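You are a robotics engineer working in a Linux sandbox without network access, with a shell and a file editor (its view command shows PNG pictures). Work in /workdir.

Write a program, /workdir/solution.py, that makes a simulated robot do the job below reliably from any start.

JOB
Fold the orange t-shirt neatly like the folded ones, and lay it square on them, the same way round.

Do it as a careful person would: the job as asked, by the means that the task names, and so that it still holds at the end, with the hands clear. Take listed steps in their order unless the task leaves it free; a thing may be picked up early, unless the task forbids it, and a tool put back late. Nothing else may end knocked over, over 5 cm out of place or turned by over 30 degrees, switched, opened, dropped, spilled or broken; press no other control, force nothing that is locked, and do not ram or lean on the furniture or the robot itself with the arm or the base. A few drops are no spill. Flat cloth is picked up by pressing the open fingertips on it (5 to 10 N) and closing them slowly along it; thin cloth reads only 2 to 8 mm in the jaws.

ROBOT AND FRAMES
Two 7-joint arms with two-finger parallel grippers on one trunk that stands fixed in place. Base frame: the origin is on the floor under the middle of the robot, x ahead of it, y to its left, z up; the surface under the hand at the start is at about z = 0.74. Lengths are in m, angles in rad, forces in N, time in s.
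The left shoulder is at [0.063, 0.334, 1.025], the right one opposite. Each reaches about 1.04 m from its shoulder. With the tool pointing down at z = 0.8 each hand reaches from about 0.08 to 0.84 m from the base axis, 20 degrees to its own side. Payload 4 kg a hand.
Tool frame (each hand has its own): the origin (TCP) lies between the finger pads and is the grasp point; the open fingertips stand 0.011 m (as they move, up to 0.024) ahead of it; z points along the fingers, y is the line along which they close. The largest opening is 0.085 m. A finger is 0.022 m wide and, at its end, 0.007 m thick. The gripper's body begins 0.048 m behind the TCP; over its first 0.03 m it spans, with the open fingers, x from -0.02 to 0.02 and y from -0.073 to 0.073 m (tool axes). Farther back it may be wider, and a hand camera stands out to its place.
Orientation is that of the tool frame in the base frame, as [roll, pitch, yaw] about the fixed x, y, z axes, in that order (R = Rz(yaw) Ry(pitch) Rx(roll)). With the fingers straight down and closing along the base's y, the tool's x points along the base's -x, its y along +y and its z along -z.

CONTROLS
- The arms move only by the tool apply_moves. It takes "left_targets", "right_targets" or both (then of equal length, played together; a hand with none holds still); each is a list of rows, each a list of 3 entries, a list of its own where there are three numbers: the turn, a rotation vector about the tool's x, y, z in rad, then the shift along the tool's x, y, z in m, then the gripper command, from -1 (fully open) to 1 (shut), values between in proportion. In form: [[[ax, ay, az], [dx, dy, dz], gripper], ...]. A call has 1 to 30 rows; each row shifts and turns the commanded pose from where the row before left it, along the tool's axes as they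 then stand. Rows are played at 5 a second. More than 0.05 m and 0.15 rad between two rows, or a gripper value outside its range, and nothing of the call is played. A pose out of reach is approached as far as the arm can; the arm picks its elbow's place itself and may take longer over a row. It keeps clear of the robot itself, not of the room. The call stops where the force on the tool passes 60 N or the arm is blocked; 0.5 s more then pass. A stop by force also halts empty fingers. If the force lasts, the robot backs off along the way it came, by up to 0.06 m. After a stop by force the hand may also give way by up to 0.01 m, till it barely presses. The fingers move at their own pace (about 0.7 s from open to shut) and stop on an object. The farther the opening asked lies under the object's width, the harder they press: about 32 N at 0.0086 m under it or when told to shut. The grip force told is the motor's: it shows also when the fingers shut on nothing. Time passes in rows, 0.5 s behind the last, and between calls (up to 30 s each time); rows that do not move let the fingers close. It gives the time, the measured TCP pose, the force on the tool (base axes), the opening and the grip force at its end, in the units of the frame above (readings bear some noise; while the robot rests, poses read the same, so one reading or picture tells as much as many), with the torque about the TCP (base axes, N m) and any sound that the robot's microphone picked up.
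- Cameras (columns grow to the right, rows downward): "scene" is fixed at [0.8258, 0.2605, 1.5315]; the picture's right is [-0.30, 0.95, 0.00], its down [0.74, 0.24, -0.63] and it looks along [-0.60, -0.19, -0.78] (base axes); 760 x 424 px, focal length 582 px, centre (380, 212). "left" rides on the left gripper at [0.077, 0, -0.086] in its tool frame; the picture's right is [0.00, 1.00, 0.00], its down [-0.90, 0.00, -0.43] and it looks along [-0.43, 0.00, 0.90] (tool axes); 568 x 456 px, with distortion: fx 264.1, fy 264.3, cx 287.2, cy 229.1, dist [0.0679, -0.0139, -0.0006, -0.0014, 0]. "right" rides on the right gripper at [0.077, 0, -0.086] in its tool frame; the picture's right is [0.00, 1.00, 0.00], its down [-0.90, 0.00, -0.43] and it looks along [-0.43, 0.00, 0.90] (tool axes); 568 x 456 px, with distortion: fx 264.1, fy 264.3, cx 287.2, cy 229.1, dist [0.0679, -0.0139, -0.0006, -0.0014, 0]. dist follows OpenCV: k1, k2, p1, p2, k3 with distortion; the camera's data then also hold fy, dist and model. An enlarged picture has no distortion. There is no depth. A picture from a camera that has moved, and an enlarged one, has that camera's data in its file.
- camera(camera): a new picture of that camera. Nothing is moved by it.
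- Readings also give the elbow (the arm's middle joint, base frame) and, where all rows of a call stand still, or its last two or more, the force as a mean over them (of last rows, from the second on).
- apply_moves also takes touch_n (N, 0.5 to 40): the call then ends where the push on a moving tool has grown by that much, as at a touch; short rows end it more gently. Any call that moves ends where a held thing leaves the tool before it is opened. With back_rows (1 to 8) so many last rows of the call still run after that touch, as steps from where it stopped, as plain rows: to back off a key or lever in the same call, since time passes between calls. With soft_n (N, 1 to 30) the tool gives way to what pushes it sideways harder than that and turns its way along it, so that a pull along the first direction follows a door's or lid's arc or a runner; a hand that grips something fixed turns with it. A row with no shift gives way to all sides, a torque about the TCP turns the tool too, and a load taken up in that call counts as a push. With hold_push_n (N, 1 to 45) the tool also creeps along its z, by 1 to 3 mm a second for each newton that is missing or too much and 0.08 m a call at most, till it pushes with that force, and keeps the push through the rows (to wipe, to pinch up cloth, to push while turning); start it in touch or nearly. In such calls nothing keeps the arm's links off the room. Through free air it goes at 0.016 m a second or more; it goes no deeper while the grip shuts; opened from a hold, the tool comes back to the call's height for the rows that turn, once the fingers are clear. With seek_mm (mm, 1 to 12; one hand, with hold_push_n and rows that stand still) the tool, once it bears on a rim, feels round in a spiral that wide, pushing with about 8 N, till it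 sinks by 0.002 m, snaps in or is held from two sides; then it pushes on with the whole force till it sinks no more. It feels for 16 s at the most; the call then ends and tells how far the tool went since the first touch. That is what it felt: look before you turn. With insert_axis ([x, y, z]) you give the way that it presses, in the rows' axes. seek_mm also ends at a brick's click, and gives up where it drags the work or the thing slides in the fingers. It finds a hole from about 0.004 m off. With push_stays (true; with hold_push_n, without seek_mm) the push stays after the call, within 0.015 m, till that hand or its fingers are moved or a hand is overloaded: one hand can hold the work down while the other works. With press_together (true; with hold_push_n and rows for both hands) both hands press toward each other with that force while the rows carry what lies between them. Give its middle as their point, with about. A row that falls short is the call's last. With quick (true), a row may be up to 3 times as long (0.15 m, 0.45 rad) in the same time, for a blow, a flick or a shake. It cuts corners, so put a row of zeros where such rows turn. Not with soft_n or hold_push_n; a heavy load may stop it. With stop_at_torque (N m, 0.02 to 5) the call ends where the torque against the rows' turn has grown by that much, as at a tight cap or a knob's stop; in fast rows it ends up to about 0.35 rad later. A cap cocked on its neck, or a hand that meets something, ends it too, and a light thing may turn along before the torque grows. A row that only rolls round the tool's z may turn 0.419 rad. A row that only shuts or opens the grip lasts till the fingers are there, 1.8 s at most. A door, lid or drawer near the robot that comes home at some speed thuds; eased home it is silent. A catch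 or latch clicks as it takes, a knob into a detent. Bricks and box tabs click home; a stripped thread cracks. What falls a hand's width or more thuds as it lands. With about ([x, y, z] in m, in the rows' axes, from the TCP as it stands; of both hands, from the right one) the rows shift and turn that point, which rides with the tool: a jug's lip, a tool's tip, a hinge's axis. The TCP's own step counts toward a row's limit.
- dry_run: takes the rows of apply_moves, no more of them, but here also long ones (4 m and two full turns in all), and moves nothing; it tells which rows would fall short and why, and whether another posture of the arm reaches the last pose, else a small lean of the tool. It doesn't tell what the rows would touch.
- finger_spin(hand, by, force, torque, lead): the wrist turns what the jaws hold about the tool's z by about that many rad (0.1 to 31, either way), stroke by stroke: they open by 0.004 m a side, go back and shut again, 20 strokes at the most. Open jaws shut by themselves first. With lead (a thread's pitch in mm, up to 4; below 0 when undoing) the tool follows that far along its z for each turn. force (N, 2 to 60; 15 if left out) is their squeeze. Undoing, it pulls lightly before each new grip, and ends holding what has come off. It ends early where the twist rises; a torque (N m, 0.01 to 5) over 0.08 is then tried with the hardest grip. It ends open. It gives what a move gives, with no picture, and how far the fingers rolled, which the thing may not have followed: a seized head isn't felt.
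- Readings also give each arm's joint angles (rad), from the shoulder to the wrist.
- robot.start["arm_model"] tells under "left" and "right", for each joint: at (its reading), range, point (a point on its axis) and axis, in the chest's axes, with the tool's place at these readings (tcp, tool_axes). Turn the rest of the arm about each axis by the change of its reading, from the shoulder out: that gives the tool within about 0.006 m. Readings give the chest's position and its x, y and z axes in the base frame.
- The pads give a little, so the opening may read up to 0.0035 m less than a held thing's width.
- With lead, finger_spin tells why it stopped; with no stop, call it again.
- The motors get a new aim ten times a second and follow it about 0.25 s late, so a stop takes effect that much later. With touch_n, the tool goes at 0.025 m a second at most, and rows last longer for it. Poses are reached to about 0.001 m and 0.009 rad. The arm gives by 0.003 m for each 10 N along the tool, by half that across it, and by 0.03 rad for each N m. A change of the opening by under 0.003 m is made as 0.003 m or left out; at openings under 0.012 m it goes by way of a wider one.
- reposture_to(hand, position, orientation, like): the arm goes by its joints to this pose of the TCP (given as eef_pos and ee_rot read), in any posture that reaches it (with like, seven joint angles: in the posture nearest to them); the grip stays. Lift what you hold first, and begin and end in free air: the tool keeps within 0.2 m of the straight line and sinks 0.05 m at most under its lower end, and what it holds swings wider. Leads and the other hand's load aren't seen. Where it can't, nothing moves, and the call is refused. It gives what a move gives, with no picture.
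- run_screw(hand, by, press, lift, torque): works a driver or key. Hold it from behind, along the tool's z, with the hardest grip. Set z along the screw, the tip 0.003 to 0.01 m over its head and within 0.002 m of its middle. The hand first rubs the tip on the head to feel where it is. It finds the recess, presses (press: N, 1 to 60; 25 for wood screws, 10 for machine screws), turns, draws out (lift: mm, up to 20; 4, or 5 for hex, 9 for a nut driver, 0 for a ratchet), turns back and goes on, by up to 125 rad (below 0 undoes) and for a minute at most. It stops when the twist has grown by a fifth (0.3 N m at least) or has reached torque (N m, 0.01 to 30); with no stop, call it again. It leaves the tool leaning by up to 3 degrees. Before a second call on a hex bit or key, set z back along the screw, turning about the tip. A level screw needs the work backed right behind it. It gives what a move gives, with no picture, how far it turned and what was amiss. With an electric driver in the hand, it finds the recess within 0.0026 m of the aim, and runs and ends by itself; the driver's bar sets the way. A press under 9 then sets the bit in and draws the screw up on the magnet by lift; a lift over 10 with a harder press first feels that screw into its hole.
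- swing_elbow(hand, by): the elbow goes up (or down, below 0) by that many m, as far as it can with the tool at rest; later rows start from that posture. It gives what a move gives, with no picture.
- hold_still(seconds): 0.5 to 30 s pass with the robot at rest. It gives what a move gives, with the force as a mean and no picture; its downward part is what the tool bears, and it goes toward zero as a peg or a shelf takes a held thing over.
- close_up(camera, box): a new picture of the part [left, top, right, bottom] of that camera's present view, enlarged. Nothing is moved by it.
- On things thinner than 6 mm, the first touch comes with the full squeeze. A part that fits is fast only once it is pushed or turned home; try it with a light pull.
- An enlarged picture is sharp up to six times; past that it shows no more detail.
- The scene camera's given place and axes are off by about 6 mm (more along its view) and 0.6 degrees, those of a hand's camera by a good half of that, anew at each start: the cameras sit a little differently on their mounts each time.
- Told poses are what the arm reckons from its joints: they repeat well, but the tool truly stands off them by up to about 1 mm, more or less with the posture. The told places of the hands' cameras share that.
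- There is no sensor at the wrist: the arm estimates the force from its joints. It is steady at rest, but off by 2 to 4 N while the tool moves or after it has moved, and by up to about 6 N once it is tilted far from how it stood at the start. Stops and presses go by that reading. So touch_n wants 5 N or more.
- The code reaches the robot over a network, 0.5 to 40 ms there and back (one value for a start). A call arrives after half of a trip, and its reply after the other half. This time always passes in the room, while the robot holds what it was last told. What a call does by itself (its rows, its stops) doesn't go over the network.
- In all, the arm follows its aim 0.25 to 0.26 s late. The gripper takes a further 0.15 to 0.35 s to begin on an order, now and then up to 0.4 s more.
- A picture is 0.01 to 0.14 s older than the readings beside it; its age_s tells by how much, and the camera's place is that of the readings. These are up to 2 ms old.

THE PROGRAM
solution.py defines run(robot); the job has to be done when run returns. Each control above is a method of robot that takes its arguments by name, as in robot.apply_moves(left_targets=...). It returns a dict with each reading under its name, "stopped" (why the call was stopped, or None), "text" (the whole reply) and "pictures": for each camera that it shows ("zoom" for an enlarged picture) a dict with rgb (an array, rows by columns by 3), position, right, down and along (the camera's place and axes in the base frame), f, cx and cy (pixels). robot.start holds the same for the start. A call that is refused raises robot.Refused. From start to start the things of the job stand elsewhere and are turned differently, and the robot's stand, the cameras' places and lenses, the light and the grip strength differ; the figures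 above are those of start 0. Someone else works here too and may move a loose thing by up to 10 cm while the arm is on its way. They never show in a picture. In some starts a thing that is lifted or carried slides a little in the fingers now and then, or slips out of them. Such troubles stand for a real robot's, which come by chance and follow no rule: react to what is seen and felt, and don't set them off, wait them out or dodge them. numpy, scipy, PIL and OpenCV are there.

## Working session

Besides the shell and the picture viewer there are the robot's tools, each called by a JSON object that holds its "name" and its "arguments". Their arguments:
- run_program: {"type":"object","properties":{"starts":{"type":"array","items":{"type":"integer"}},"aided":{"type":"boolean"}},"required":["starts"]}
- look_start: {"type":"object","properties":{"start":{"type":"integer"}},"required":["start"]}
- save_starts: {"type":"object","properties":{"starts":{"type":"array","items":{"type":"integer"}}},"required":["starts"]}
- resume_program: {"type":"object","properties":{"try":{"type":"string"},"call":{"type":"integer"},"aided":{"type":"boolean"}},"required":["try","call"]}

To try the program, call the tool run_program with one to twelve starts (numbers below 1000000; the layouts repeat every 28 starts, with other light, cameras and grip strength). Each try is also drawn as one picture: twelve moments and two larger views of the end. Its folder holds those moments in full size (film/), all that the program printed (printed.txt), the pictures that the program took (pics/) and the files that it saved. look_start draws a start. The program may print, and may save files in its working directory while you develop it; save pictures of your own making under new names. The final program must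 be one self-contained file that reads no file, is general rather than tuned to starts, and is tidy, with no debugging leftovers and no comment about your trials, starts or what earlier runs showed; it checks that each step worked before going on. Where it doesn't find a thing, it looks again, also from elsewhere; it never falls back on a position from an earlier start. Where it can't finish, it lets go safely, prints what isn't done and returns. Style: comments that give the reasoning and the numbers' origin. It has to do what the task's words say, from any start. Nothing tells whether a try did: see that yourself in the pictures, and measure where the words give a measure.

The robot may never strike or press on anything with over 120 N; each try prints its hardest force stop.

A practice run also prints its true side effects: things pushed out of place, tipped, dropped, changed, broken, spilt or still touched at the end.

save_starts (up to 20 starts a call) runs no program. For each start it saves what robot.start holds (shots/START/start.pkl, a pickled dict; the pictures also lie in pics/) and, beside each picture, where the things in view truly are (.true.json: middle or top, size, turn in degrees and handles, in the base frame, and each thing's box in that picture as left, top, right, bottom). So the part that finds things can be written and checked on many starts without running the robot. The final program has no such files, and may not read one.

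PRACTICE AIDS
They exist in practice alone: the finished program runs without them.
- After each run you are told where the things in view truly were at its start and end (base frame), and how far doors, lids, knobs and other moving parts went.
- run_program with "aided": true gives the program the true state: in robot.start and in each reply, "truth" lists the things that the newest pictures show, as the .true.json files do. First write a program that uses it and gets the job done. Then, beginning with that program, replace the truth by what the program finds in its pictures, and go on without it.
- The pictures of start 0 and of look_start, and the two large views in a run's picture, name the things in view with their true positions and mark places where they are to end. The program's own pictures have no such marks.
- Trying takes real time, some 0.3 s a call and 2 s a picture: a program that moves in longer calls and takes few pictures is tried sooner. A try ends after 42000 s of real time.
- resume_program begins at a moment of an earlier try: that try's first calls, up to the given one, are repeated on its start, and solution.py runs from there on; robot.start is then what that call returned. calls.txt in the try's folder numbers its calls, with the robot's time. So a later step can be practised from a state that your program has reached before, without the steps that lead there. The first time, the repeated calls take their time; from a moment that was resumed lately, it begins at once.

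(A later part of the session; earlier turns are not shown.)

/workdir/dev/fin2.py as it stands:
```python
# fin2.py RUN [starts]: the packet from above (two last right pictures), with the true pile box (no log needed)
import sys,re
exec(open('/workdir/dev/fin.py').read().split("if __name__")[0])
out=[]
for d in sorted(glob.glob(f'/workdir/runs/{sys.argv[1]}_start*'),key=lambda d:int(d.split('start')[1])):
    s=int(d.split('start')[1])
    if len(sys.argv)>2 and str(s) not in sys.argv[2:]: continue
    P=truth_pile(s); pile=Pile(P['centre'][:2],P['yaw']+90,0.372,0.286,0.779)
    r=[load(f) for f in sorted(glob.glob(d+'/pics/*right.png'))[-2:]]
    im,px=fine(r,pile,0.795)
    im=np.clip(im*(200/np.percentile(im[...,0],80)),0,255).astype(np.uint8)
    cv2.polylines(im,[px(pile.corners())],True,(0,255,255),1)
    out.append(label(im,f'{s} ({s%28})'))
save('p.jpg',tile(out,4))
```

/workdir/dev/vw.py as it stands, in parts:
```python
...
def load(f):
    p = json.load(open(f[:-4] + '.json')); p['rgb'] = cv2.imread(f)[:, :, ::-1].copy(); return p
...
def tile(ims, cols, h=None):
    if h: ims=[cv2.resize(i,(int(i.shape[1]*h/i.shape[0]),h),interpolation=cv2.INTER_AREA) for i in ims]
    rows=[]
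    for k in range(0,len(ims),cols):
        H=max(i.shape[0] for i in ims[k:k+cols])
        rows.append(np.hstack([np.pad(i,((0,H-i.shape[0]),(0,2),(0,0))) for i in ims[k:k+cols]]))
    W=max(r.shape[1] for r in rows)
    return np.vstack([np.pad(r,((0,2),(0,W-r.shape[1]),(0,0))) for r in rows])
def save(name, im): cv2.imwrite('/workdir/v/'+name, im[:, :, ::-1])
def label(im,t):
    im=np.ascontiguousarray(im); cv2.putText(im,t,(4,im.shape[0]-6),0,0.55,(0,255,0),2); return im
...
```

```bash
cd /workdir; cat dev/devrun.py; cat dev/var.py; cat dev/var_res.py; cat dev/mockall.sh; ls runs | sed 's/_start.*//' | uniq -c | tr '\n' ' '
```

```text
IDS = {0: [0.544, -0.301, 0.004], 1: [0.534, -0.328, -0.016], 2: [0.58, -0.353, 0.034], 3: [0.581, -0.318, 0.006], 4: [0.488, -0.363, 0.028], 5: [0.515, -0.341, 0.004], 6: [0.578, -0.305, 0.034], 7: [0.539, -0.369, 0.006], 8: [0.524, -0.279, -0.004], 9: [0.489, -0.334, 0.024], 10: [0.571, -0.409, -0.018], 11: [0.615, -0.103, -0.018], 12: [0.505, -0.408, -0.024], 13: [0.618, -0.347, -0.016], 14: [0.53, -0.454, 0.042], 15: [0.604, 0.052, 0.02], 16: [0.531, -0.421, 0.012], 17: [0.469, -0.346, 0.02], 18: [0.564, -0.453, 0.014], 19: [0.524, -0.039, -0.002], 20: [0.497, -0.461, -0.002], 21: [0.507, -0.449, -0.026], 22: [0.5, -0.43, 0.01], 23: [0.5, -0.356, -0.016], 24: [0.501, -0.309, -0.004], 25: [0.56, -0.287, -0.004], 26: [0.567, -0.469, -0.002], 27: [0.505, -0.284, 0.018]}
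def layout(job):
    return min(IDS, key=lambda k: np.linalg.norm(np.subtract([*job.pile.origin, job.pile.heading / 500], IDS[k]) + [0.005, 0.005, 0]))
def _wrap(name):
    fn = getattr(Job, name)
    def w(self, *a, **k):
        global STEP
        if name in ('spread', 'lay_flat', 'double', 'fold_onto_pile'): STEP = name
        LOG('>>', name); r = fn(self, *a, **k)
        if name in ('look_at_pile', 'follow_pile'): LOG('   pile', r, np.round(self.pile.origin, 3), round(self.pile.heading, 1), np.round([self.pile.length, self.pile.width, self.pile.top], 3), 'table', self.near, self.far)
        if name == 'look_at_pile' and r: vary(layout(self))
        if name == 'lies_as_seen': LOG('   seen', r)
        if name == 'take' and STEP == 'fold_onto_pile': LOG('   chosen', *self.ways_tried[-1])
        if name == 'take': LOG('   grasps', {h: (np.round(g.xy, 3).tolist(), round(g.yaw), round(float(np.degrees(np.arccos(min(1, -g.turn[2, 2]))))), round(g.excess, 3)) for h, g in self.grasps.items()})
        if name == 'carry' and STEP in ('fold_onto_pile', 'double'):
            for c in (('scene', 'left', 'right') if STEP != 'double' else ('scene',)): self.arms.robot.camera(camera=c)
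        return r
    w.__name__ = name; setattr(Job, name, w)
STEP = None
for _n in ('look_at_pile', 'follow_pile', 'check_packet', 'put_down', 'lies_as_seen', 'take', 'spread', 'lay_flat', 'double', 'fold_onto_pile', 'look', 'carry'): _wrap(_n)
class DevStop(BaseException): pass
_spread, _count = Job.spread, [0]
ROUNDS = 2
def spread(self):
    _count[0] += 1
    if _count[0] > ROUNDS: raise DevStop()
    return _spread(self)
Job.spread = spread
_run = run
def run(robot):
    r = Logged(robot)
    setup(r)
    try: _run(r)
    except Trouble as e: print('TROUBLE', e); LOG('TROUBLE', e)
    except DevStop: print('TROUBLE dev stop')
def setup(robot): pass
def vary(v): LOG('variant', v, '')
_cal = Job.calibrate
def calibrate(self, hand):
    _cal(self, hand); LOG('   offset', hand, np.round(tool(0, 9) @ self.arms.camera_offset[hand] * 1000, 1))
Job.calibrate = calibrate
def setup(robot): pass
def vary(v): pass
MODE = 'accept'
def run(robot):
    global STEP
    STEP = 'fold_onto_pile'
    job = Job(Logged(robot)); A = job.arms
    job.pile = Pile((0.498, -0.354), -7.9, 0.355, 0.276, 0.772); job.near, job.far = 0.222, 1.038
    LOG('   pile True', job.pile.origin, -7.9, [0.355, 0.276, 0.772])
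    A.camera_offset['right'] = tool(0, 9).T @ [-0.0048, -0.0016, 0]
    for h in HANDS: A.aim[h] = (*A.aim[h][:2], 0.0)
    line = Frame((0.293, 0.194), 0); g = {'left': Grasp('left', (0.564, 0.194), 0), 'right': Grasp('right', (0.315, 0.194), 0)}
    job.grasps, job.lead = g, job.pile.left
    LOG('   chosen 1 left'); LOG('   grasps', "], 0, 0")
    try:
        EXTRA(job)
        legs = job.path_onto_pile(g, line, 0.373, 1)
        job.carry(*legs[0])
        for leg in legs[1:]: job.carry(*leg, step=0.03)
        job.let_go(); job.check_packet(); print('fine')
    except Trouble as e: print('Not done', e)
def EXTRA(job): pass
#!/bin/bash
cd /workdir/dev
run(){ for s in "$@"; do mkdir -p /tmp/m$s; sed "s#/tmp/mock#/tmp/m$s#g" mock2.py > /tmp/m$s/m.py; echo "$(python /tmp/m$s/m.py $s 2>&1 | grep -v 'does not cover' | grep -v 'call 3[78]' | sed 's/np.float64//g; s/time.*gap//' | cut -c1-150 | tr '\n' ' ') $(grep -E 'option|chosen' /tmp/m$s/log.txt | sed 's/np.float64//g; s/\].*//; s/(0.0), //g; s/\.0)/)/g; s/[][(),]//g' | cut -c10-70 | tr '\n' '|') END $(grep '^   lean' /tmp/m$s/log.txt | awk '{printf "%s %s  ", $(NF-2), $NF}')"; done; }
(run $(seq 0 13) > /tmp/a.txt &  run $(seq 14 27) > /tmp/b.txt; wait); cat /tmp/a.txt /tmp/b.txt
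      1 002       1 004       4 005       1 006       1 007       6 009      12 010       1 011       1 012       1 013       1 014       1 015      12 016      12 017       1 018      12 019      12 020       1 021       1 022       1 023       1 024      12 025      12 026       1 027       1 028       1 029      12 030      12 031      12 035      12 036      12 037      12 038      12 039       1 040       1 041      12 042      12 043 
```

```bash
cd /workdir; time python dev/wid.py 036 037 038 039 042 2>/dev/null | awk '{print}' | sed 's/flat h *[-0-9.]* edges [0-9nan]* [0-9nan]*//; s/doubled h *[-0-9.]* edges//' | sort -k5,5n | cut -c1-170
```

```text
038 3026 L 2  w 474 sh -35 -27 |  246 247 w 492 sh -37 -27 diff  10
038 3028 L 4  w 476 sh -36 -24 |  244 245 w 488 sh -34 -24 diff  10
038 3030 L 6  w 480 sh -34 -32 |  244 243 w 486 sh -33 -33 diff   0
038 3031 L 7  w 476 sh -37 -28 |  245 242 w 486 sh -34 -27 diff   7
038 3033 L 9  w 470 sh -33 -34 |  244 237 w 480 sh -34 -27 diff   7
039 4032 L 0  w 468 sh -37 -34 |  231 260 w 490 sh -46 -27 diff  19 | 0.0032 0.0041 Fy  0.3  -2.5 w 0.0032 0.0041
039 4033 L 1  w 470 sh -37 -30 |  242 239 w 480 sh -40 -27 diff  13 | 0.0037 0.0031 Fy  -2.4  -1.0 w 0.0031 0.0027
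039 4035 L 3  w 470 sh -38 -29 |  238 243 w 480 sh -34 -20 diff  14 | 0.0032 0.0029 Fy  -0.2  -1.2 w 0.0029 0.0029
039 4037 L 5  w 462 sh -41 -30 |  245 236 w 480 sh -32 -27 diff   5 | 0.0036 0.0036 Fy  1.1  0.4 w 0.0032 0.0032
039 4040 L 8  w 456 sh -37 -26 |  229 246 w 474 sh -43 -23 diff  20 | 0.006 0.0028 Fy  -0.9  -2.3 w 0.0041 0.0028
042 4062 L 2  w 462 sh -32 -30 |  239 236 w 474 sh -35 -27 diff   8 | 0.0042 0.0042 Fy  -3.0  2.9 w 0.0042 0.0034
042 4064 L 4  w 470 sh -33 -29 |  248 237 w 484 sh -32 -29 diff   3 | 0.0036 0.0036 Fy  -1.6  2.0 w 0.0036 0.0036
042 4066 L 6  w 471 sh -33 -27 |  254 230 w 483 sh -31 -34 diff  -3 | 0.0048 0.0031 Fy  -0.8  -0.7 w 0.0043 0.0031
038 3036 L12  w 454 sh -39 -32 |  231 232 w 462 sh -44 -28 diff  16
038 3037 L13  w 458 sh -43 -27 |  226 243 w 468 sh -43 -23 diff  20
039 4049 L17  w 459 sh -44 -31 |  234 235 w 468 sh -41 -27 diff  14 | 0.0032 0.004 Fy  -1.0  2.3 w 0.0032 0.0036
038 3042 L18  w 462 sh -44 -28 |  238 243 w 480 sh -38 -25 diff  13
042 4082 L22  w 462 sh -43 -29 |  247 240 w 486 sh -35 -32 diff   3 | 0.0032 0.0032 Fy  0.7  2.1 w 0.0032 0.0032
039 4055 L23  w 463 sh -51 -23 |  252 227 w 478 sh -31 -31 diff   0 | 0.0032 0.0038 Fy  0.1  0.2 w 0.0032 0.0038
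042 4087 L27  w 463 sh -38 -30 |  227 256 w 482 sh -41 -24 diff  17 | 0.0036 0.0036 Fy  -1.3  0.5 w 0.0036 0.0033
038 3034 L10  w 466 sh -35 -25 |  243 240 w 482 sh -41 -33 diff   8
042 4071 L11  w 467 sh -35 -33 |  237 242 w 478 sh -36 -30 diff   6 | 0.004 0.004 Fy  -1.4  1.0 w 0.0036 0.0036
038 3040 L16  w 468 sh -39 -31 |  235 252 w 486 sh -46 -26 diff  20
042 4078 L18  w 470 sh -39 -27 |  247 234 w 480 sh -33 -28 diff   5 | 0.0037 0.0032 Fy  -2.7  0.5 w 0.0037 0.0028
042 4074 L14  w 471 sh -33 -31 |  251 240 w 490 sh -33 -28 diff   5 | 0.0036 0.0039 Fy  -0.8  0.1 w 0.0031 0.0036
042 4085 L25  w 472 sh -33 -32 |  240 241 w 480 sh -36 -28 diff   8 | 0.0041 0.0032 Fy  0.7  1.8 w 0.0041 0.0032
042 4072 L12  w 473 sh -37 -35 |  239 249 w 487 sh -43 -25 diff  18 | 0.0041 0.0028 Fy  0.7  -0.3 w 0.0041 0.0024
039 4046 L14  w 474 sh -35 -27 |  256 235 w 490 sh -32 -33 diff  -1 | 0.0035 0.0035 Fy  -0.2  0.3 w 0.0035 0.0035
039 4053 L21  w 474 sh -38 -28 |  246 241 w 486 sh -37 -28 diff   9 | 0.0036 0.0029 Fy  0.6  -0.5 w 0.0036 0.0029
042 4079 L19  w 474 sh -36 -32 |  242 240 w 481 sh -40 -28 diff  12 | 0.0031 0.0031 Fy  -0.4  -0.5 w 0.0031 0.0031
038 3035 L11  w 476 sh -35 -29 |  243 nan w nan sh -34 -29 diff   5
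038 3044 L20  w 476 sh -37 -31 |  245 248 w 492 sh -33 -29 diff   4
042 4075 L15  w 477 sh -36 -37 |  239 nan w nan sh -34 -30 diff   4 | 0.0045 0.0032 Fy  -2.2  0.1 w 0.0035 0.0032
039 4058 L26  w 486 sh -38 -24 |  258 241 w 498 sh -40 -26 diff  14 | 0.0044 0.0037 Fy  -1.1  -1.3 w 0.0039 0.0037
039 4047 L15  w 488 sh -30 -28 |  258 nan w nan sh -31 -39 diff  -8 | 0.0034 0.0046 Fy  -0.2  0.3 w 0.0034 0.0034
real	0m36.171s
user	0m42.621s
sys	0m1.387s
```

```bash
cd /workdir; python dev/meas.py 043; cp v/p.jpg v/p2.jpg; python dev/fin2.py 043
```

```text
5040 pile L 135 R 141 B 180 F 173 | out L    8[   4   11] R    2[  -6    6] B   -4[  -6    8] collar    7   10 | w 14 l 3 max out 26
5045 pile L 135 R 142 B 181 F 172 | out L    6[   4    8] R   -2[  -4    0] B    0[  -4   12] collar    9    6 | w 5 l 8 max out 22
5047 pile L 134 R 142 B 179 F 171 | out L   10[   8   12] R   -2[  -6    0] B   -4[  -6   10] collar    8   11 | w 10 l 5 max out 19
5050 pile L 135 R 142 B 180 F 177 | out L    2[  -1    5] R   -2[  -5    0] B    8[   6   17] collar   -3   -5 | w 1 l 5 max out 16
5051 pile L 135 R 143 B 183 F 174 | out L   16[   4   20] R   16[   4   21] B   -6[  -8   -2] collar   11  -13 | w 31 l 5 max out 24
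5053 pile L 135 R 141 B 179 F 173 | out L    6[   2   10] R   19[   2   25] B    6[   4   16] collar    5    9 | w 29 l 11 max out 26
5054 pile L 134 R 141 B 176 F 177 | out L    2[   0    9] R   -2[  -4    2] B    9[   6   14] collar    0   -9 | w 1 l 10 max out 16
5055 pile L 135 R 144 B 180 F 174 | out L   24[  11   27] R    2[  -2    8] B   -1[  -4   10] collar    5   -2 | w 27 l 5 max out 26
5058 pile L 135 R 142 B 180 F 176 | out L   14[   2   24] R   -4[  -7   -2] B    6[  -6   16] collar   -4   -1 | w 12 l 1 max out 25
5060 pile L 137 R 140 B 181 F 174 | out L    4[  -2    6] R   10[  -2   18] B    4[   2   11] collar    4   -3 | w 14 l 7 max out 22
5064 pile L 134 R 141 B 177 F 174 | out L    8[   4   10] R    4[  -4    8] B    0[  -4   10] collar    4   11 | w 14 l 5 max out 17
5066 pile L 136 R 141 B 179 F 177 | out L    2[  -3    6] R    4[  -4    8] B    0[  -6    8] collar    6    7 | w 10 l 6 max out 16
```

View /workdir/v/p.jpg

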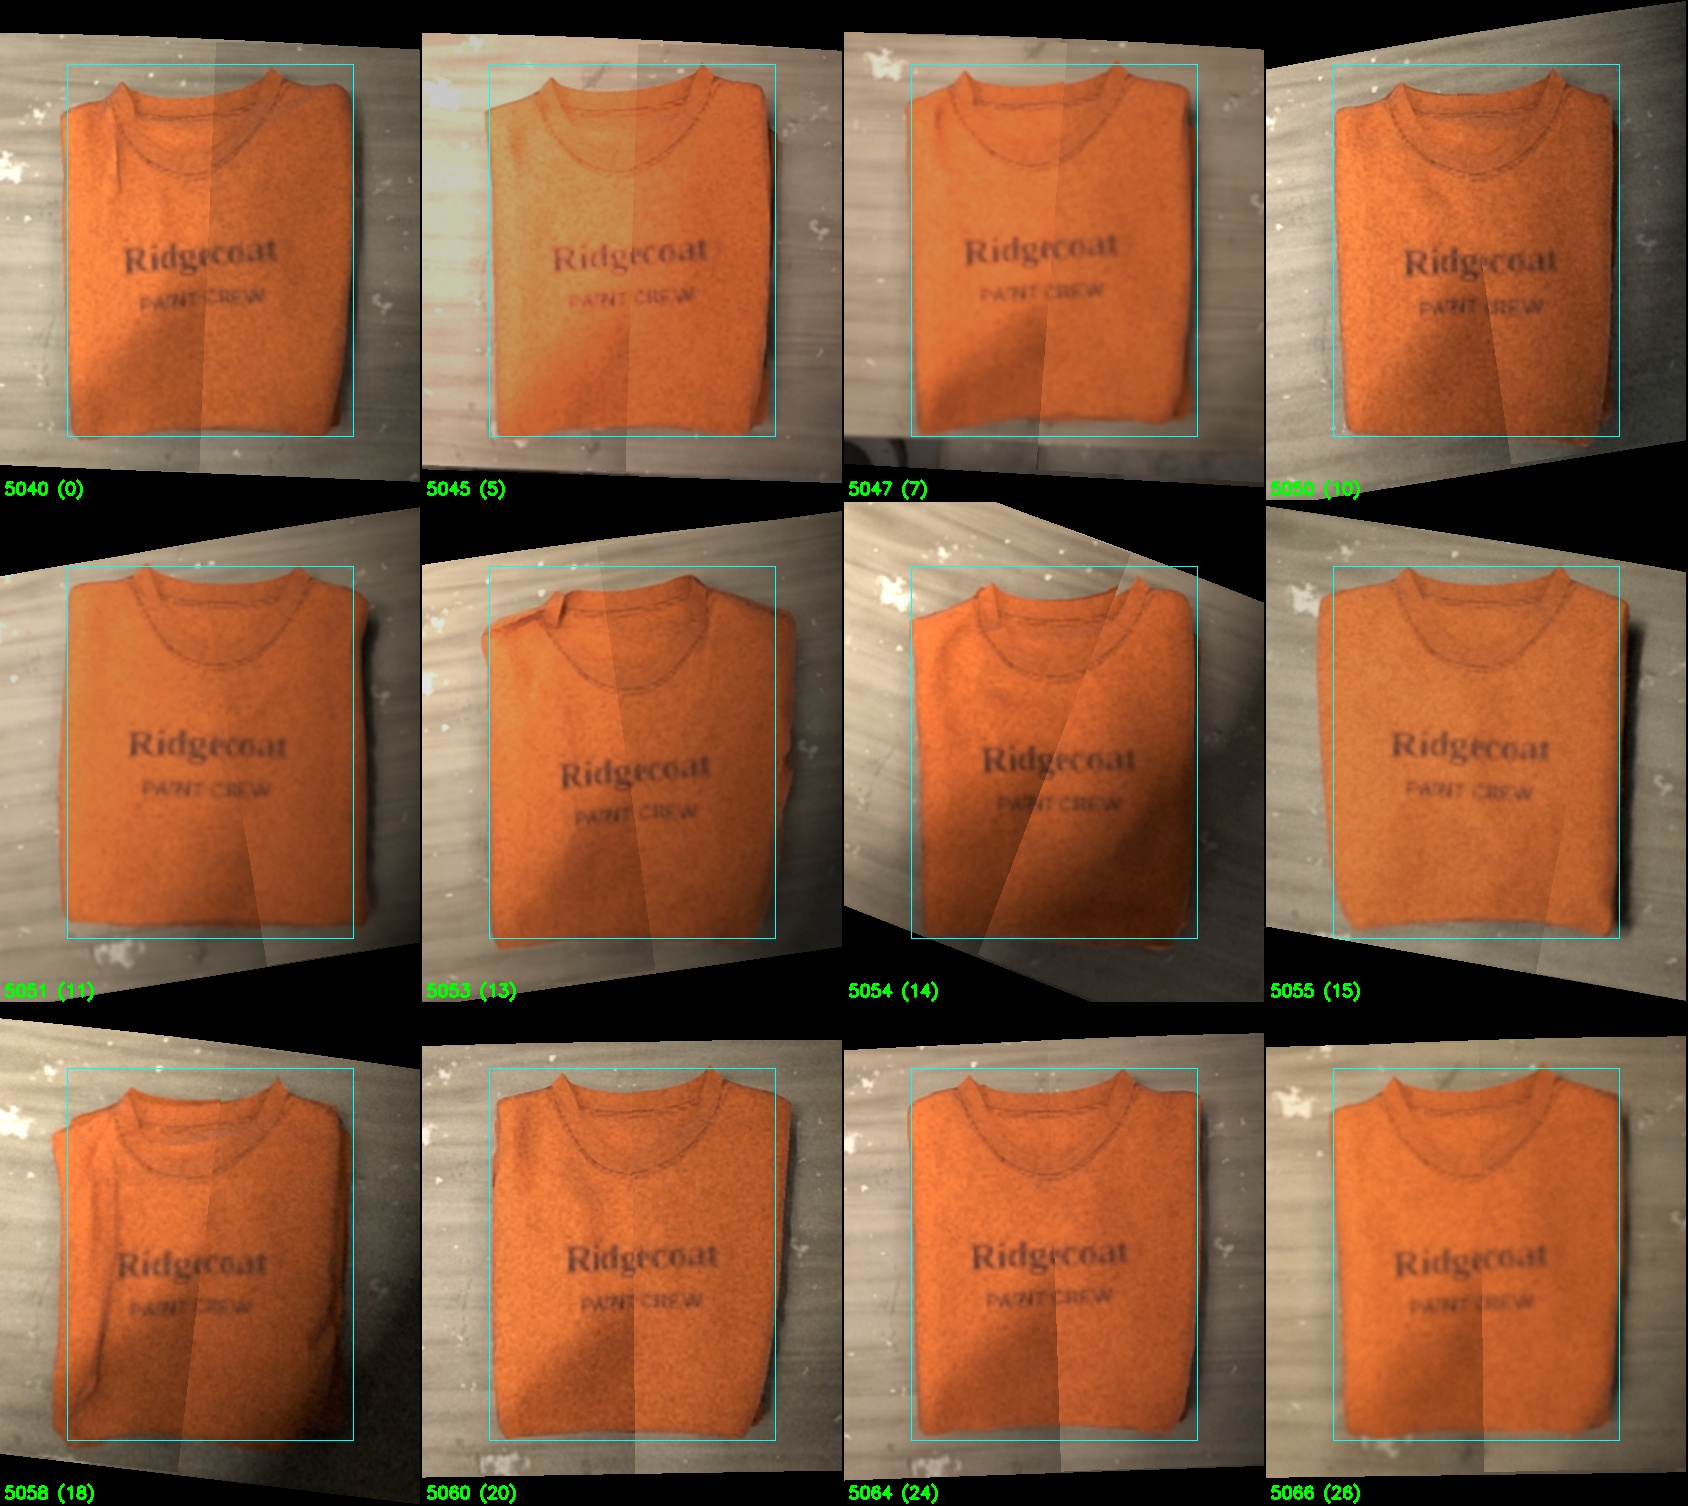

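```bash
cd /workdir; cat dev/hang.py; cat dev/base.py | head -60; ls runs/042_start4072/pics | tr '\n' ' '; ls runs/043_start5053/film; ls runs/043_start5053/pics | tr '\n' ' '; cat runs/043_start5053/calls.txt | cut -c1-100 | sed -n 85,125p
```

```text
# hang.py RUN camera leg(0..2) starts
import sys
exec(open('/workdir/dev/fin.py').read().split("if __name__")[0])
out=[]
for s in sys.argv[4:]:
    fs=sorted(glob.glob(f'/workdir/runs/{sys.argv[1]}_start{s}/pics/*.png'))
    sc=[i for i,f in enumerate(fs) if 'scene' in f][-3:]
    for leg in sys.argv[3].split(','):
      for cam in sys.argv[2].split(','):
        f=fs[sc[int(leg)]+['scene','left','right'].index(cam)]
        im=load(f)['rgb']; im=np.clip((im/255.)**0.7*270,0,255).astype(np.uint8)
        out.append(label(im,f'{s} leg{leg} {cam}'))
save('p.jpg',tile(out,int(os.environ.get('C',3)),int(os.environ.get('H',424))))
import time, pickle, json
import numpy as np
import cv2
from scipy.spatial.transform import Rotation as Rot, Slerp

HANDS = ("left", "right")
OPEN, SHUT = -1.0, 1.0
DOWN = np.diag([-1.0, 1.0, -1.0])

def rz(a): return Rot.from_rotvec([0, 0, a]).as_matrix()
def ry(a): return Rot.from_rotvec([0, a, 0]).as_matrix()
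def rx(a): return Rot.from_rotvec([a, 0, 0]).as_matrix()
def grip_for(width): return float(np.clip(1 - 2 * width / 0.085, -1, 1))
D = np.radians

class Arms:
    def __init__(self, robot):
        self.robot = robot
        self.last = robot.start
        self.grip = {h: (OPEN if robot.start[h + "_gripper_width"] > 0.02 else SHUT) for h in HANDS}
        self.t0 = time.time()
        self.n = 0
        self.aim = {}
    def pos(self, h): return np.array(self.last[h + "_eef_pos"], float)
    def rot(self, h): return Rot.from_euler("xyz", self.last[h + "_ee_rot"]).as_matrix()
    def width(self, h): return self.last[h + "_gripper_width"]
    def force(self, h): return np.array(self.last[h + "_ft_force"], float)
    def cmd(self, h):
        p, R = self.pos(h), self.rot(h)
        a = self.aim.get(h)
        if a is not None and np.linalg.norm(a[0] - p) < 0.009 and Rot.from_matrix(a[1].T @ R).magnitude() < 0.06: return a
        return p, R
    def rows(self, h, poses):
        p, R = self.cmd(h)
        out = []
        for q, S, g in poses:
            out.append([Rot.from_matrix(R.T @ S).as_rotvec().tolist(), (R.T @ (q - p)).tolist(), float(g)])
            p, R = q, S
        return out
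    def play(self, tracks, **kw):
        n = len(next(iter(tracks.values())))
        for i in range(0, n, 30):
            args = {h + "_targets": self.rows(h, t[i:i + 30]) for h, t in tracks.items()}
            self.last = self.robot.apply_moves(**args, **kw)
            for h, t in tracks.items():
                self.grip[h] = t[i:i + 30][-1][2]
                self.aim[h] = None if self.last['stopped'] or 'hold_push_n' in kw else t[i:i + 30][-1][:2]
            self.log('move')
            if self.last["stopped"]: break
        return self.last
    def log(self, what):
        r = self.last
        self.n += 1
        with open('log.txt', 'a') as f:
            extra = [l for l in r["text"].split("\n") if not l.startswith(("time:", "left_", "right_", "chest")) and "joints allow" not in l]
            print(f"[{time.strftime('%H:%M:%S')} {time.time()-self.t0:5.0f}s] t={r['time']} {what} stop={(r['stopped'] or '')[:90]}", *[f"{h[0]} {np.round(r[h+'_eef_pos'],3).tolist()} w={r[h+'_gripper_width']} F={r[h+'_ft_force']}" for h in HANDS], extra, file=f)
            print('       J', *[np.round(r[h+'_joint angles'],2).tolist() for h in HANDS], file=f)
            for t in r.get('truth', []) or []:
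                if isinstance(t, dict) and t['name'] == 'orange t-shirt': print('       T', {k: v for k, v in t.items() if k in ('own_corners','neck','lies_open')}, file=f)
    def path(self, ways, step=0.045, turn=0.135):
000_left.json 000_left.png 000_right.json 000_right.png 000_scene.json 000_scene.png 005_left.json 005_left.png 009_left.json 009_left.png 013_left.json 013_left.png 016_left.json 016_left.png 019_right.json 019_right.png 023_right.json 023_right.png 025_right.json 025_right.png 027_right.json 027_right.png 031_left.json 031_left.png 033_left.json 033_left.png 036_left.json 036_left.png 038_right.json 038_right.png 040_right.json 040_right.png 043_right.json 043_right.png 047_right.json 047_right.png 049_right.json 049_right.png 053_left.json 053_left.png 055_left.json 055_left.png 057_left.json 057_left.png 065_left.json 065_left.png 066_right.json 066_right.png 079_right.json 079_right.png 081_right.json 081_right.png 085_left.json 085_left.png 087_left.json 087_left.png 089_left.json 089_left.png 095_left.json 095_left.png 096_right.json 096_right.png 108_right.json 108_right.png 110_right.json 110_right.png 114_left.json 114_left.png 116_left.json 116_left.png 118_left.json 118_left.png 124_left.json 124_left.png 125_right.json 125_right.png 129_scene.json 129_scene.png 131_scene.json 131_scene.png 138_right.json 138_right.png 140_right.json 140_right.png 143_left.json 143_left.png 145_left.json 145_left.png 148_left.json 148_left.png 153_left.json 153_left.png 154_right.json 154_right.png 158_scene.json 158_scene.png 159_left.json 159_left.png 160_right.json 160_right.png 162_scene.json 162_scene.png 163_left.json 163_left.png 164_right.json 164_right.png 166_scene.json 166_scene.png 167_left.json 167_left.png 168_right.json 168_right.png 173_right.json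 173_right.png 175_right.json 175_right.png 00_0s.png
01_28s.png
02_48s.png
03_59s.png
04_79s.png
05_100s.png
06_118s.png
07_145s.png
08_170s.png
09_193s.png
10_237s.png
11_265s.png
000_left.json 000_left.png 000_right.json 000_right.png 000_scene.json 000_scene.png 005_left.json 005_left.png 009_left.json 009_left.png 011_left.json 011_left.png 013_left.json 013_left.png 016_right.json 016_right.png 020_right.json 020_right.png 022_right.json 022_right.png 024_right.json 024_right.png 028_left.json 028_left.png 030_left.json 030_left.png 033_left.json 033_left.png 035_right.json 035_right.png 037_right.json 037_right.png 040_right.json 040_right.png 044_right.json 044_right.png 046_right.json 046_right.png 050_left.json 050_left.png 052_left.json 052_left.png 054_left.json 054_left.png 062_left.json 062_left.png 063_right.json 063_right.png 077_right.json 077_right.png 079_right.json 079_right.png 083_left.json 083_left.png 085_left.json 085_left.png 087_left.json 087_left.png 093_left.json 093_left.png 094_right.json 094_right.png 106_right.json 106_right.png 110_right.json 110_right.png 113_left.json 113_left.png 115_left.json 115_left.png 118_left.json 118_left.png 125_left.json 125_left.png 126_right.json 126_right.png 137_right.json 137_right.png 139_right.json 139_right.png 142_left.json 142_left.png 144_left.json 144_left.png 146_left.json 146_left.png 152_left.json 152_left.png 153_right.json 153_right.png 164_right.json 164_right.png 166_right.json 166_right.png 85 159.2 s camera
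86 161.1 s reposture_to
87 162.0 s apply_moves
88 162.0 s camera
89 163.6 s apply_moves
90 165.7 s apply_moves
91 165.7 s camera
92 167.5 s apply_moves
93 167.5 s camera
94 170.2 s apply_moves
95 170.2 s camera
96 173.8 s apply_moves
97 175.3 s apply_moves
98 182.1 s reposture_to
99 183.0 s apply_moves
100 184.5 s apply_moves
101 184.5 s camera
102 184.8 s camera
103 189.8 s apply_moves
104 193.4 s apply_moves
105 197.0 s apply_moves
106 198.8 s apply_moves
107 199.7 s apply_moves
108 202.8 s apply_moves
109 210.4 s reposture_to
110 211.8 s apply_moves
111 211.8 s camera
112 213.3 s apply_moves
113 213.3 s camera
114 214.9 s apply_moves
115 216.8 s apply_moves
116 216.9 s camera
117 218.6 s apply_moves
118 218.6 s camera
119 221.3 s apply_moves
120 221.3 s camera
121 224.0 s apply_moves
122 225.5 s apply_moves
123 229.5 s apply_moves
124 231.2 s apply_moves
125 231.2 s camera
```

```bash
cd /workdir; cat > dev/hang2.py <<'E'
# hang2.py LEG run:start ...: scene picture while the shirt hangs in `double`
import sys
exec(open('/workdir/dev/fin.py').read().split("if __name__")[0])
out=[]
for a in sys.argv[2:]:
    r,s=a.split(':')
    fs=sorted(glob.glob(f'/workdir/runs/{r}_start{s}/pics/*scene.png'))
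    im=load(fs[1+int(sys.argv[1])])['rgb']; im=np.clip((im/255.)**0.7*270,0,255).astype(np.uint8)
    out.append(label(im,a))
save('p.jpg',tile(out,3,380))
E
python dev/hang2.py 0 039:4032 039:4040 042:4072 042:4087 039:4049 039:4035 042:4064 042:4066 042:4082 039:4046 042:4062 042:4085
```

```text
(no output)
```

View /workdir/v/p.jpg

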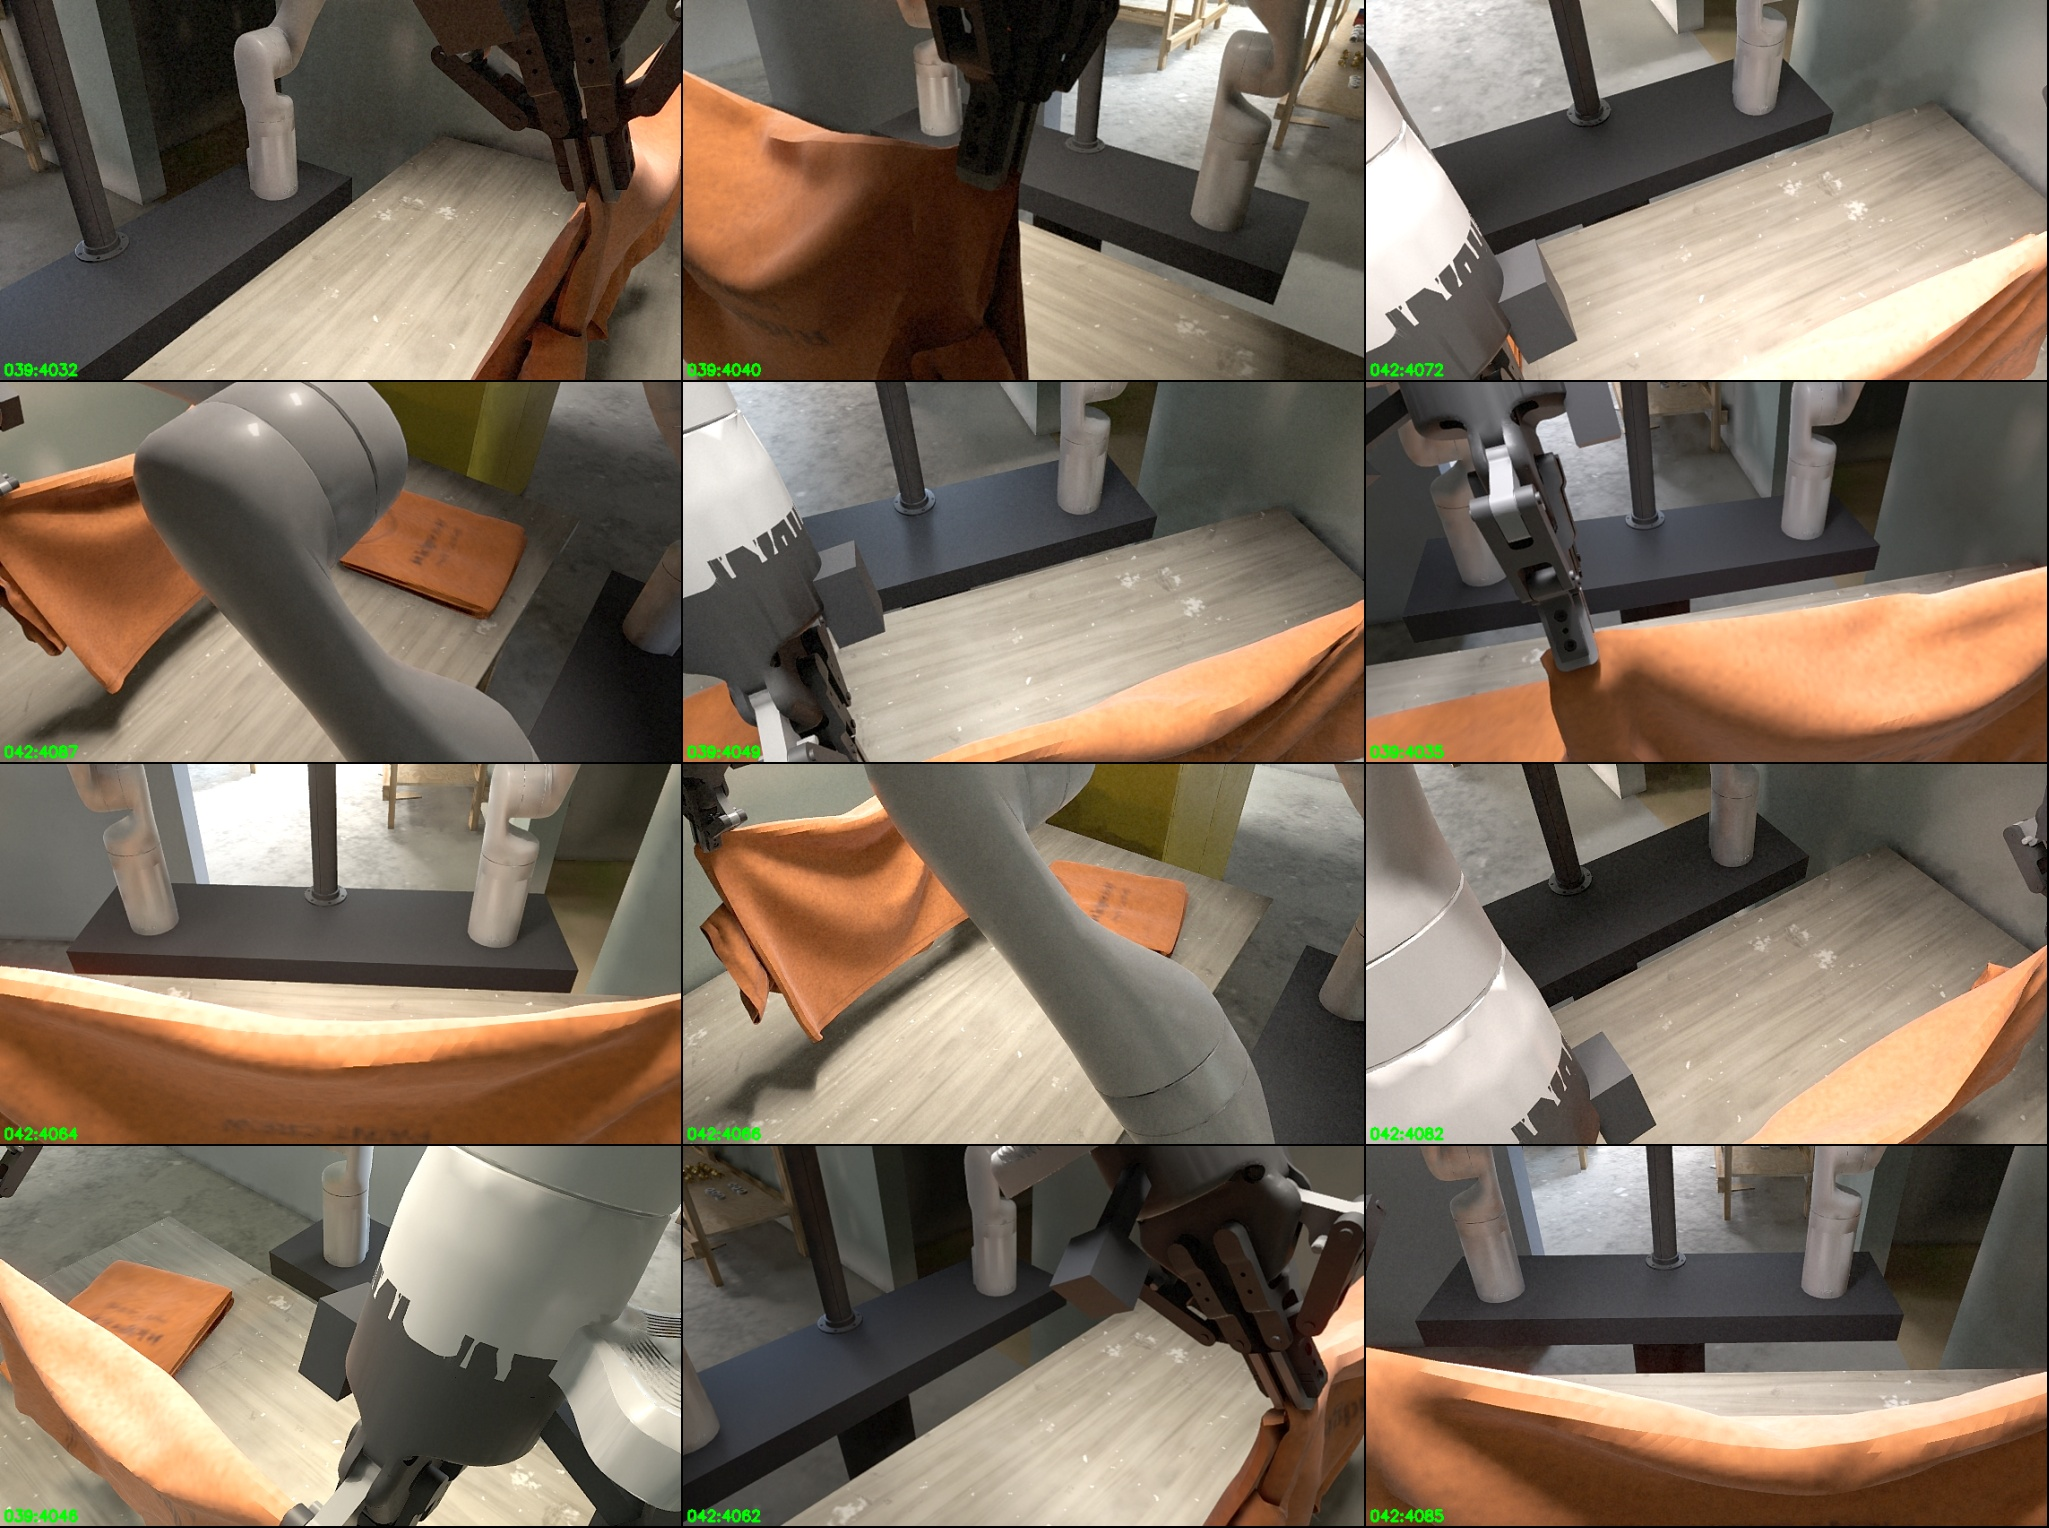

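```bash
cd /workdir; python dev/meas.py 042 2>/dev/null; cp v/p.jpg v/p2.jpg; grep -h chosen runs/042_start*/log.txt | tr '\n' ' '; echo; for s in 4071 4075 4079; do echo $s; sed -n '/>> fold_onto/,$p' runs/042_start$s/log.txt | grep -E 'option|chosen|grasps|w=0.00|pile' | cut -c1-200; done
```

```text
4062 pile L 134 R 141 B 181 F 174 | out L    3[  -2    6] R    4[  -4   10] B    2[  -2   17] collar   -1    4 | w 8 l 1 max out 16
4064 pile L 136 R 140 B 179 F 173 | out L    6[   4    9] R    0[  -3    5] B    0[  -3    9] collar    5    7 | w 8 l 5 max out 16
4066 pile L 136 R 142 B 181 F 176 | out L    9[   7   11] R    2[  -3    8] B   -2[  -7    4] collar   12   10 | w 15 l 9 max out 20
4071 pile L 135 R 143 B 180 F 175 | out L   22[  16   27] R    7[  -2   11] B   -4[  -6   -2] collar   15  -13 | w 30 l 11 max out 33
4072 pile L 134 R 143 B 181 F 174 | out L    7[   2   12] R    2[  -4    7] B    0[  -4    5] collar   16    7 | w 13 l 15 max out 29
4074 pile L 137 R 140 B 182 F 175 | out L   10[   8   13] R    0[  -5   24] B    3[   0   14] collar   -1    5 | w 15 l 1 max out 22
4075 pile L 138 R 143 B 182 F 174 | out L   28[  14   31] R    4[  -3    9] B   -2[  -4    4] collar   11   -5 | w 32 l 9 max out 30
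4078 pile L 136 R 140 B 183 F 174 | out L   10[   6   16] R   10[   2   29] B    0[  -6   17] collar    2   12 | w 25 l 2 max out 28
4079 pile L 135 R 143 B 181 F 175 | out L   12[   6   16] R   14[   2   20] B    4[   0   12] collar    7   -8 | w 26 l 10 max out 20
4082 pile L 133 R 143 B 180 F 174 | out L    6[   4    8] R    2[  -4    4] B    8[   6   20] collar   -3   -5 | w 10 l 3 max out 20
4085 pile L 138 R 139 B 177 F 175 | out L   10[   2   12] R    2[  -4   10] B   -4[  -6    8] collar    9   15 | w 18 l 4 max out 20
4087 pile L 135 R 140 B 180 F 173 | out L   11[   6   14] R   -2[  -4    4] B    4[  -3   10] collar    6    9 | w 10 l 10 max out 16
   chosen 1 left    chosen 1 left    chosen 1 left    chosen -1 left    chosen 1 left    chosen 1 right    chosen -1 left    chosen 1 right    chosen -1 right    chosen 1 right    chosen 1 left    chosen 1 left 
4071
>> fold_onto_pile
   option 1 right 0.159 0.002 [(np.float64(0.049), 48, np.float64(60.0)), (np.float64(0.0), 0, np.float64(0.0))] 0.359 0.4 0.326
   option 1 left 0.081 0.004 [(np.float64(0.0), 0, np.float64(0.0)), (np.float64(0.0), 36, np.float64(57.0))] 0.359 0.4 0.326
   option -1 right 0.074 0.002 [(np.float64(0.0), 6, np.float64(33.0)), (np.float64(0.0), 0, np.float64(15.0))] 0.359 0.4 0.33
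   option -1 left 0.069 0.004 [(np.float64(0.0), 0, np.float64(0.0)), (np.float64(0.0), 12, np.float64(21.0))] 0.359 0.4 0.33
#134 [ 3243s] t=250.5 apply16 l [0.721, 0.182, 0.794] w=0.0067 F=[-1.8, 0.1, 0.8] r [0.461, 0.181, 0.796] w=0.0063 F=[-0.7, 0.6, -0.4] 
   chosen -1 left
   grasps {'left': ([0.722, 0.183], 0, 0, np.float64(0.0)), 'right': ([0.459, 0.181], 12, 21, np.float64(0.0))}
#135 [ 3553s] t=255.9 apply24 l [0.712, -0.115, 1.251] w=0.0067 F=[-4.3, 2.4, -0.9] r [0.472, -0.069, 1.233] w=0.0061 F=[5.3, -2.5, -1.0] 
#139 [ 3759s] t=258.7 apply11 l [0.747, 0.041, 1.06] w=0.0067 F=[-5.3, 2.0, -0.2] r [0.496, 0.1, 1.043] w=0.0061 F=[3.4, -1.7, 0.3] 
#143 [ 3958s] t=262.5 apply16 l [0.704, -0.224, 0.821] w=0.0067 F=[-6.3, 1.6, 2.6] r [0.449, -0.184, 0.818] w=0.0061 F=[5.2, -0.5, 2.9] 
4075
>> fold_onto_pile
   option 1 right 0.224 0.012 [(np.float64(0.087), 54, np.float64(60.0)), (np.float64(0.0), 0, np.float64(0.0))] 0.367 0.0 0.333
   option 1 left 0.124 0.003 [(np.float64(0.0), 0, np.float64(0.0)), (np.float64(0.0), 54, np.float64(57.0))] 0.367 0.0 0.333
   option -1 right 0.081 0.003 [(np.float64(0.0), 12, np.float64(36.0)), (np.float64(0.0), 0, np.float64(15.0))] 0.367 0.0 0.337
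   option -1 left 0.06 0.005 [(np.float64(0.0), 0, np.float64(0.0)), (np.float64(0.0), 0, np.float64(3.0))] 0.367 0.0 0.337
#131 [ 3555s] t=239.5 apply16 l [0.656, 0.276, 0.794] w=0.0067 F=[-1.1, -0.7, -0.6] r [0.401, 0.276, 0.795] w=0.0065 F=[0.4, 1.4, -1.8] 
   chosen -1 left
   grasps {'left': ([0.656, 0.276], 0, 0, np.float64(0.0)), 'right': ([0.401, 0.276], 0, 3, np.float64(0.0))}
#132 [ 3882s] t=244.6 apply23 l [0.692, 0.071, 1.257] w=0.0067 F=[-5.8, -3.3, -2.0] r [0.44, 0.04, 1.24] w=0.0065 F=[5.4, 0.2, -2.5] 
#136 [ 3977s] t=247.4 apply11 l [0.673, 0.227, 1.066] w=0.0067 F=[-2.9, -3.0, -0.3] r [0.411, 0.206, 1.048] w=0.0065 F=[5.6, 1.4, -0.4] 
#140 [ 4097s] t=251.2 apply16 l [0.716, -0.038, 0.82] w=0.0067 F=[-2.7, 0.7, 0.5] r [0.459, -0.084, 0.821] w=0.0065 F=[3.6, -0.1, 0.2] 
4079
>> fold_onto_pile
   option 1 right 0.113 0.004 [(np.float64(0.0), 48, np.float64(60.0)), (np.float64(0.0), 0, np.float64(0.0))] 0.362 0.0 0.321
   option 1 left 0.144 0.005 [(np.float64(0.0), 0, np.float64(0.0)), (np.float64(0.0), 60, np.float64(57.0))] 0.362 0.0 0.321
   option -1 right 0.06 0.002 [(np.float64(0.0), 0, np.float64(15.0)), (np.float64(0.0), 0, np.float64(0.0))] 0.362 0.0 0.334
   option -1 left 0.06 0.005 [(np.float64(0.0), 0, np.float64(0.0)), (np.float64(0.0), 0, np.float64(0.0))] 0.362 0.0 0.334
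#140 [ 3053s] t=263.2 apply16 l [0.307, 0.217, 0.794] w=0.0071 F=[0.3, -0.6, -1.1] r [0.572, 0.217, 0.796] w=0.0082 F=[1.3, -1.3, 0.9] 
   chosen -1 right
   grasps {'right': ([0.568, 0.217], 0, 15, np.float64(0.0)), 'left': ([0.307, 0.217], 0, 0, np.float64(0.0))}
#141 [ 3326s] t=268.4 apply23 l [0.361, -0.011, 1.248] w=0.0071 F=[4.9, -0.3, -0.6] r [0.633, -0.055, 1.261] w=0.0075 F=[-2.2, -0.7, -2.1] 
#145 [ 3504s] t=271.2 apply11 l [0.361, 0.148, 1.06] w=0.0071 F=[5.1, -1.2, -0.9] r [0.642, 0.111, 1.062] w=0.0075 F=[-6.0, 0.4, -0.4] 
#149 [ 3800s] t=275.0 apply16 l [0.355, -0.151, 0.823] w=0.0071 F=[3.7, 0.1, 0.0] r [0.639, -0.157, 0.825] w=0.0075 F=[-3.4, -1.3, 1.9] 
```

```bash
cd /workdir; diff dev/old/src_042/d_job.py dev/src/d_job.py; C=3 H=330 python dev/hang.py 042 scene 0,1,2 4071 4075 4079
```

```text
246c246
<             if all(overreach(hand, *stop[hand]) <= 0 for hand in HANDS):
---
>             if all(np.linalg.norm(arm_joints(hand, *stop[hand])[2] - SHOULDER[hand]) <= EASY_SPAN for hand in HANDS):
401,403c401,403
<         # The first fold is as wide as it is high, and the way back draws it in; so the flap goes 0.02
<         # farther out. The near end, which the cross fold stiffens, goes 0.03 more if the arm has that to spare.
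<         over, near_over = 0.02, 0.03
---
>         # The first fold is as wide as it is high, and the way back draws it in; so the flap goes 0.015
>         # farther out, and 0.035 more at the near end, which the cross fold stiffens.
>         over, near_over = 0.015, 0.035
415c415,416
<             for (hand, grasp), taut, sag, out in zip(grasps.items(), (0.003, -0.003), (0.01, 0.0), (0.0, near_over)):
---
>             outward = -side * (1 - leaning) * high * near_over
>             for (hand, grasp), taut, sag, out in zip(grasps.items(), (0.003, -0.003), (0.01, 0.0), (0.0, outward)):
418,419c419
<                 xy = Frame((x, y), heading).point(line.local(grasp.xy)[0] + taut + (1 - leaning) * corner,
<                                                   -side * (1 - leaning) * high * out)
---
>                 xy = Frame((x, y), heading).point(line.local(grasp.xy)[0] + taut + (1 - leaning) * corner, out)
425c425,426
<                 position[:2] += side * pile.left * np.clip(overreach(hand, position, turn) - 0.02, 0, high * out)
---
>                 # From jaws that are rolled level, the stiff end stands out that much by itself.
>                 position[:2] -= out * turn[2, 1] ** 2 * pile.left
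```

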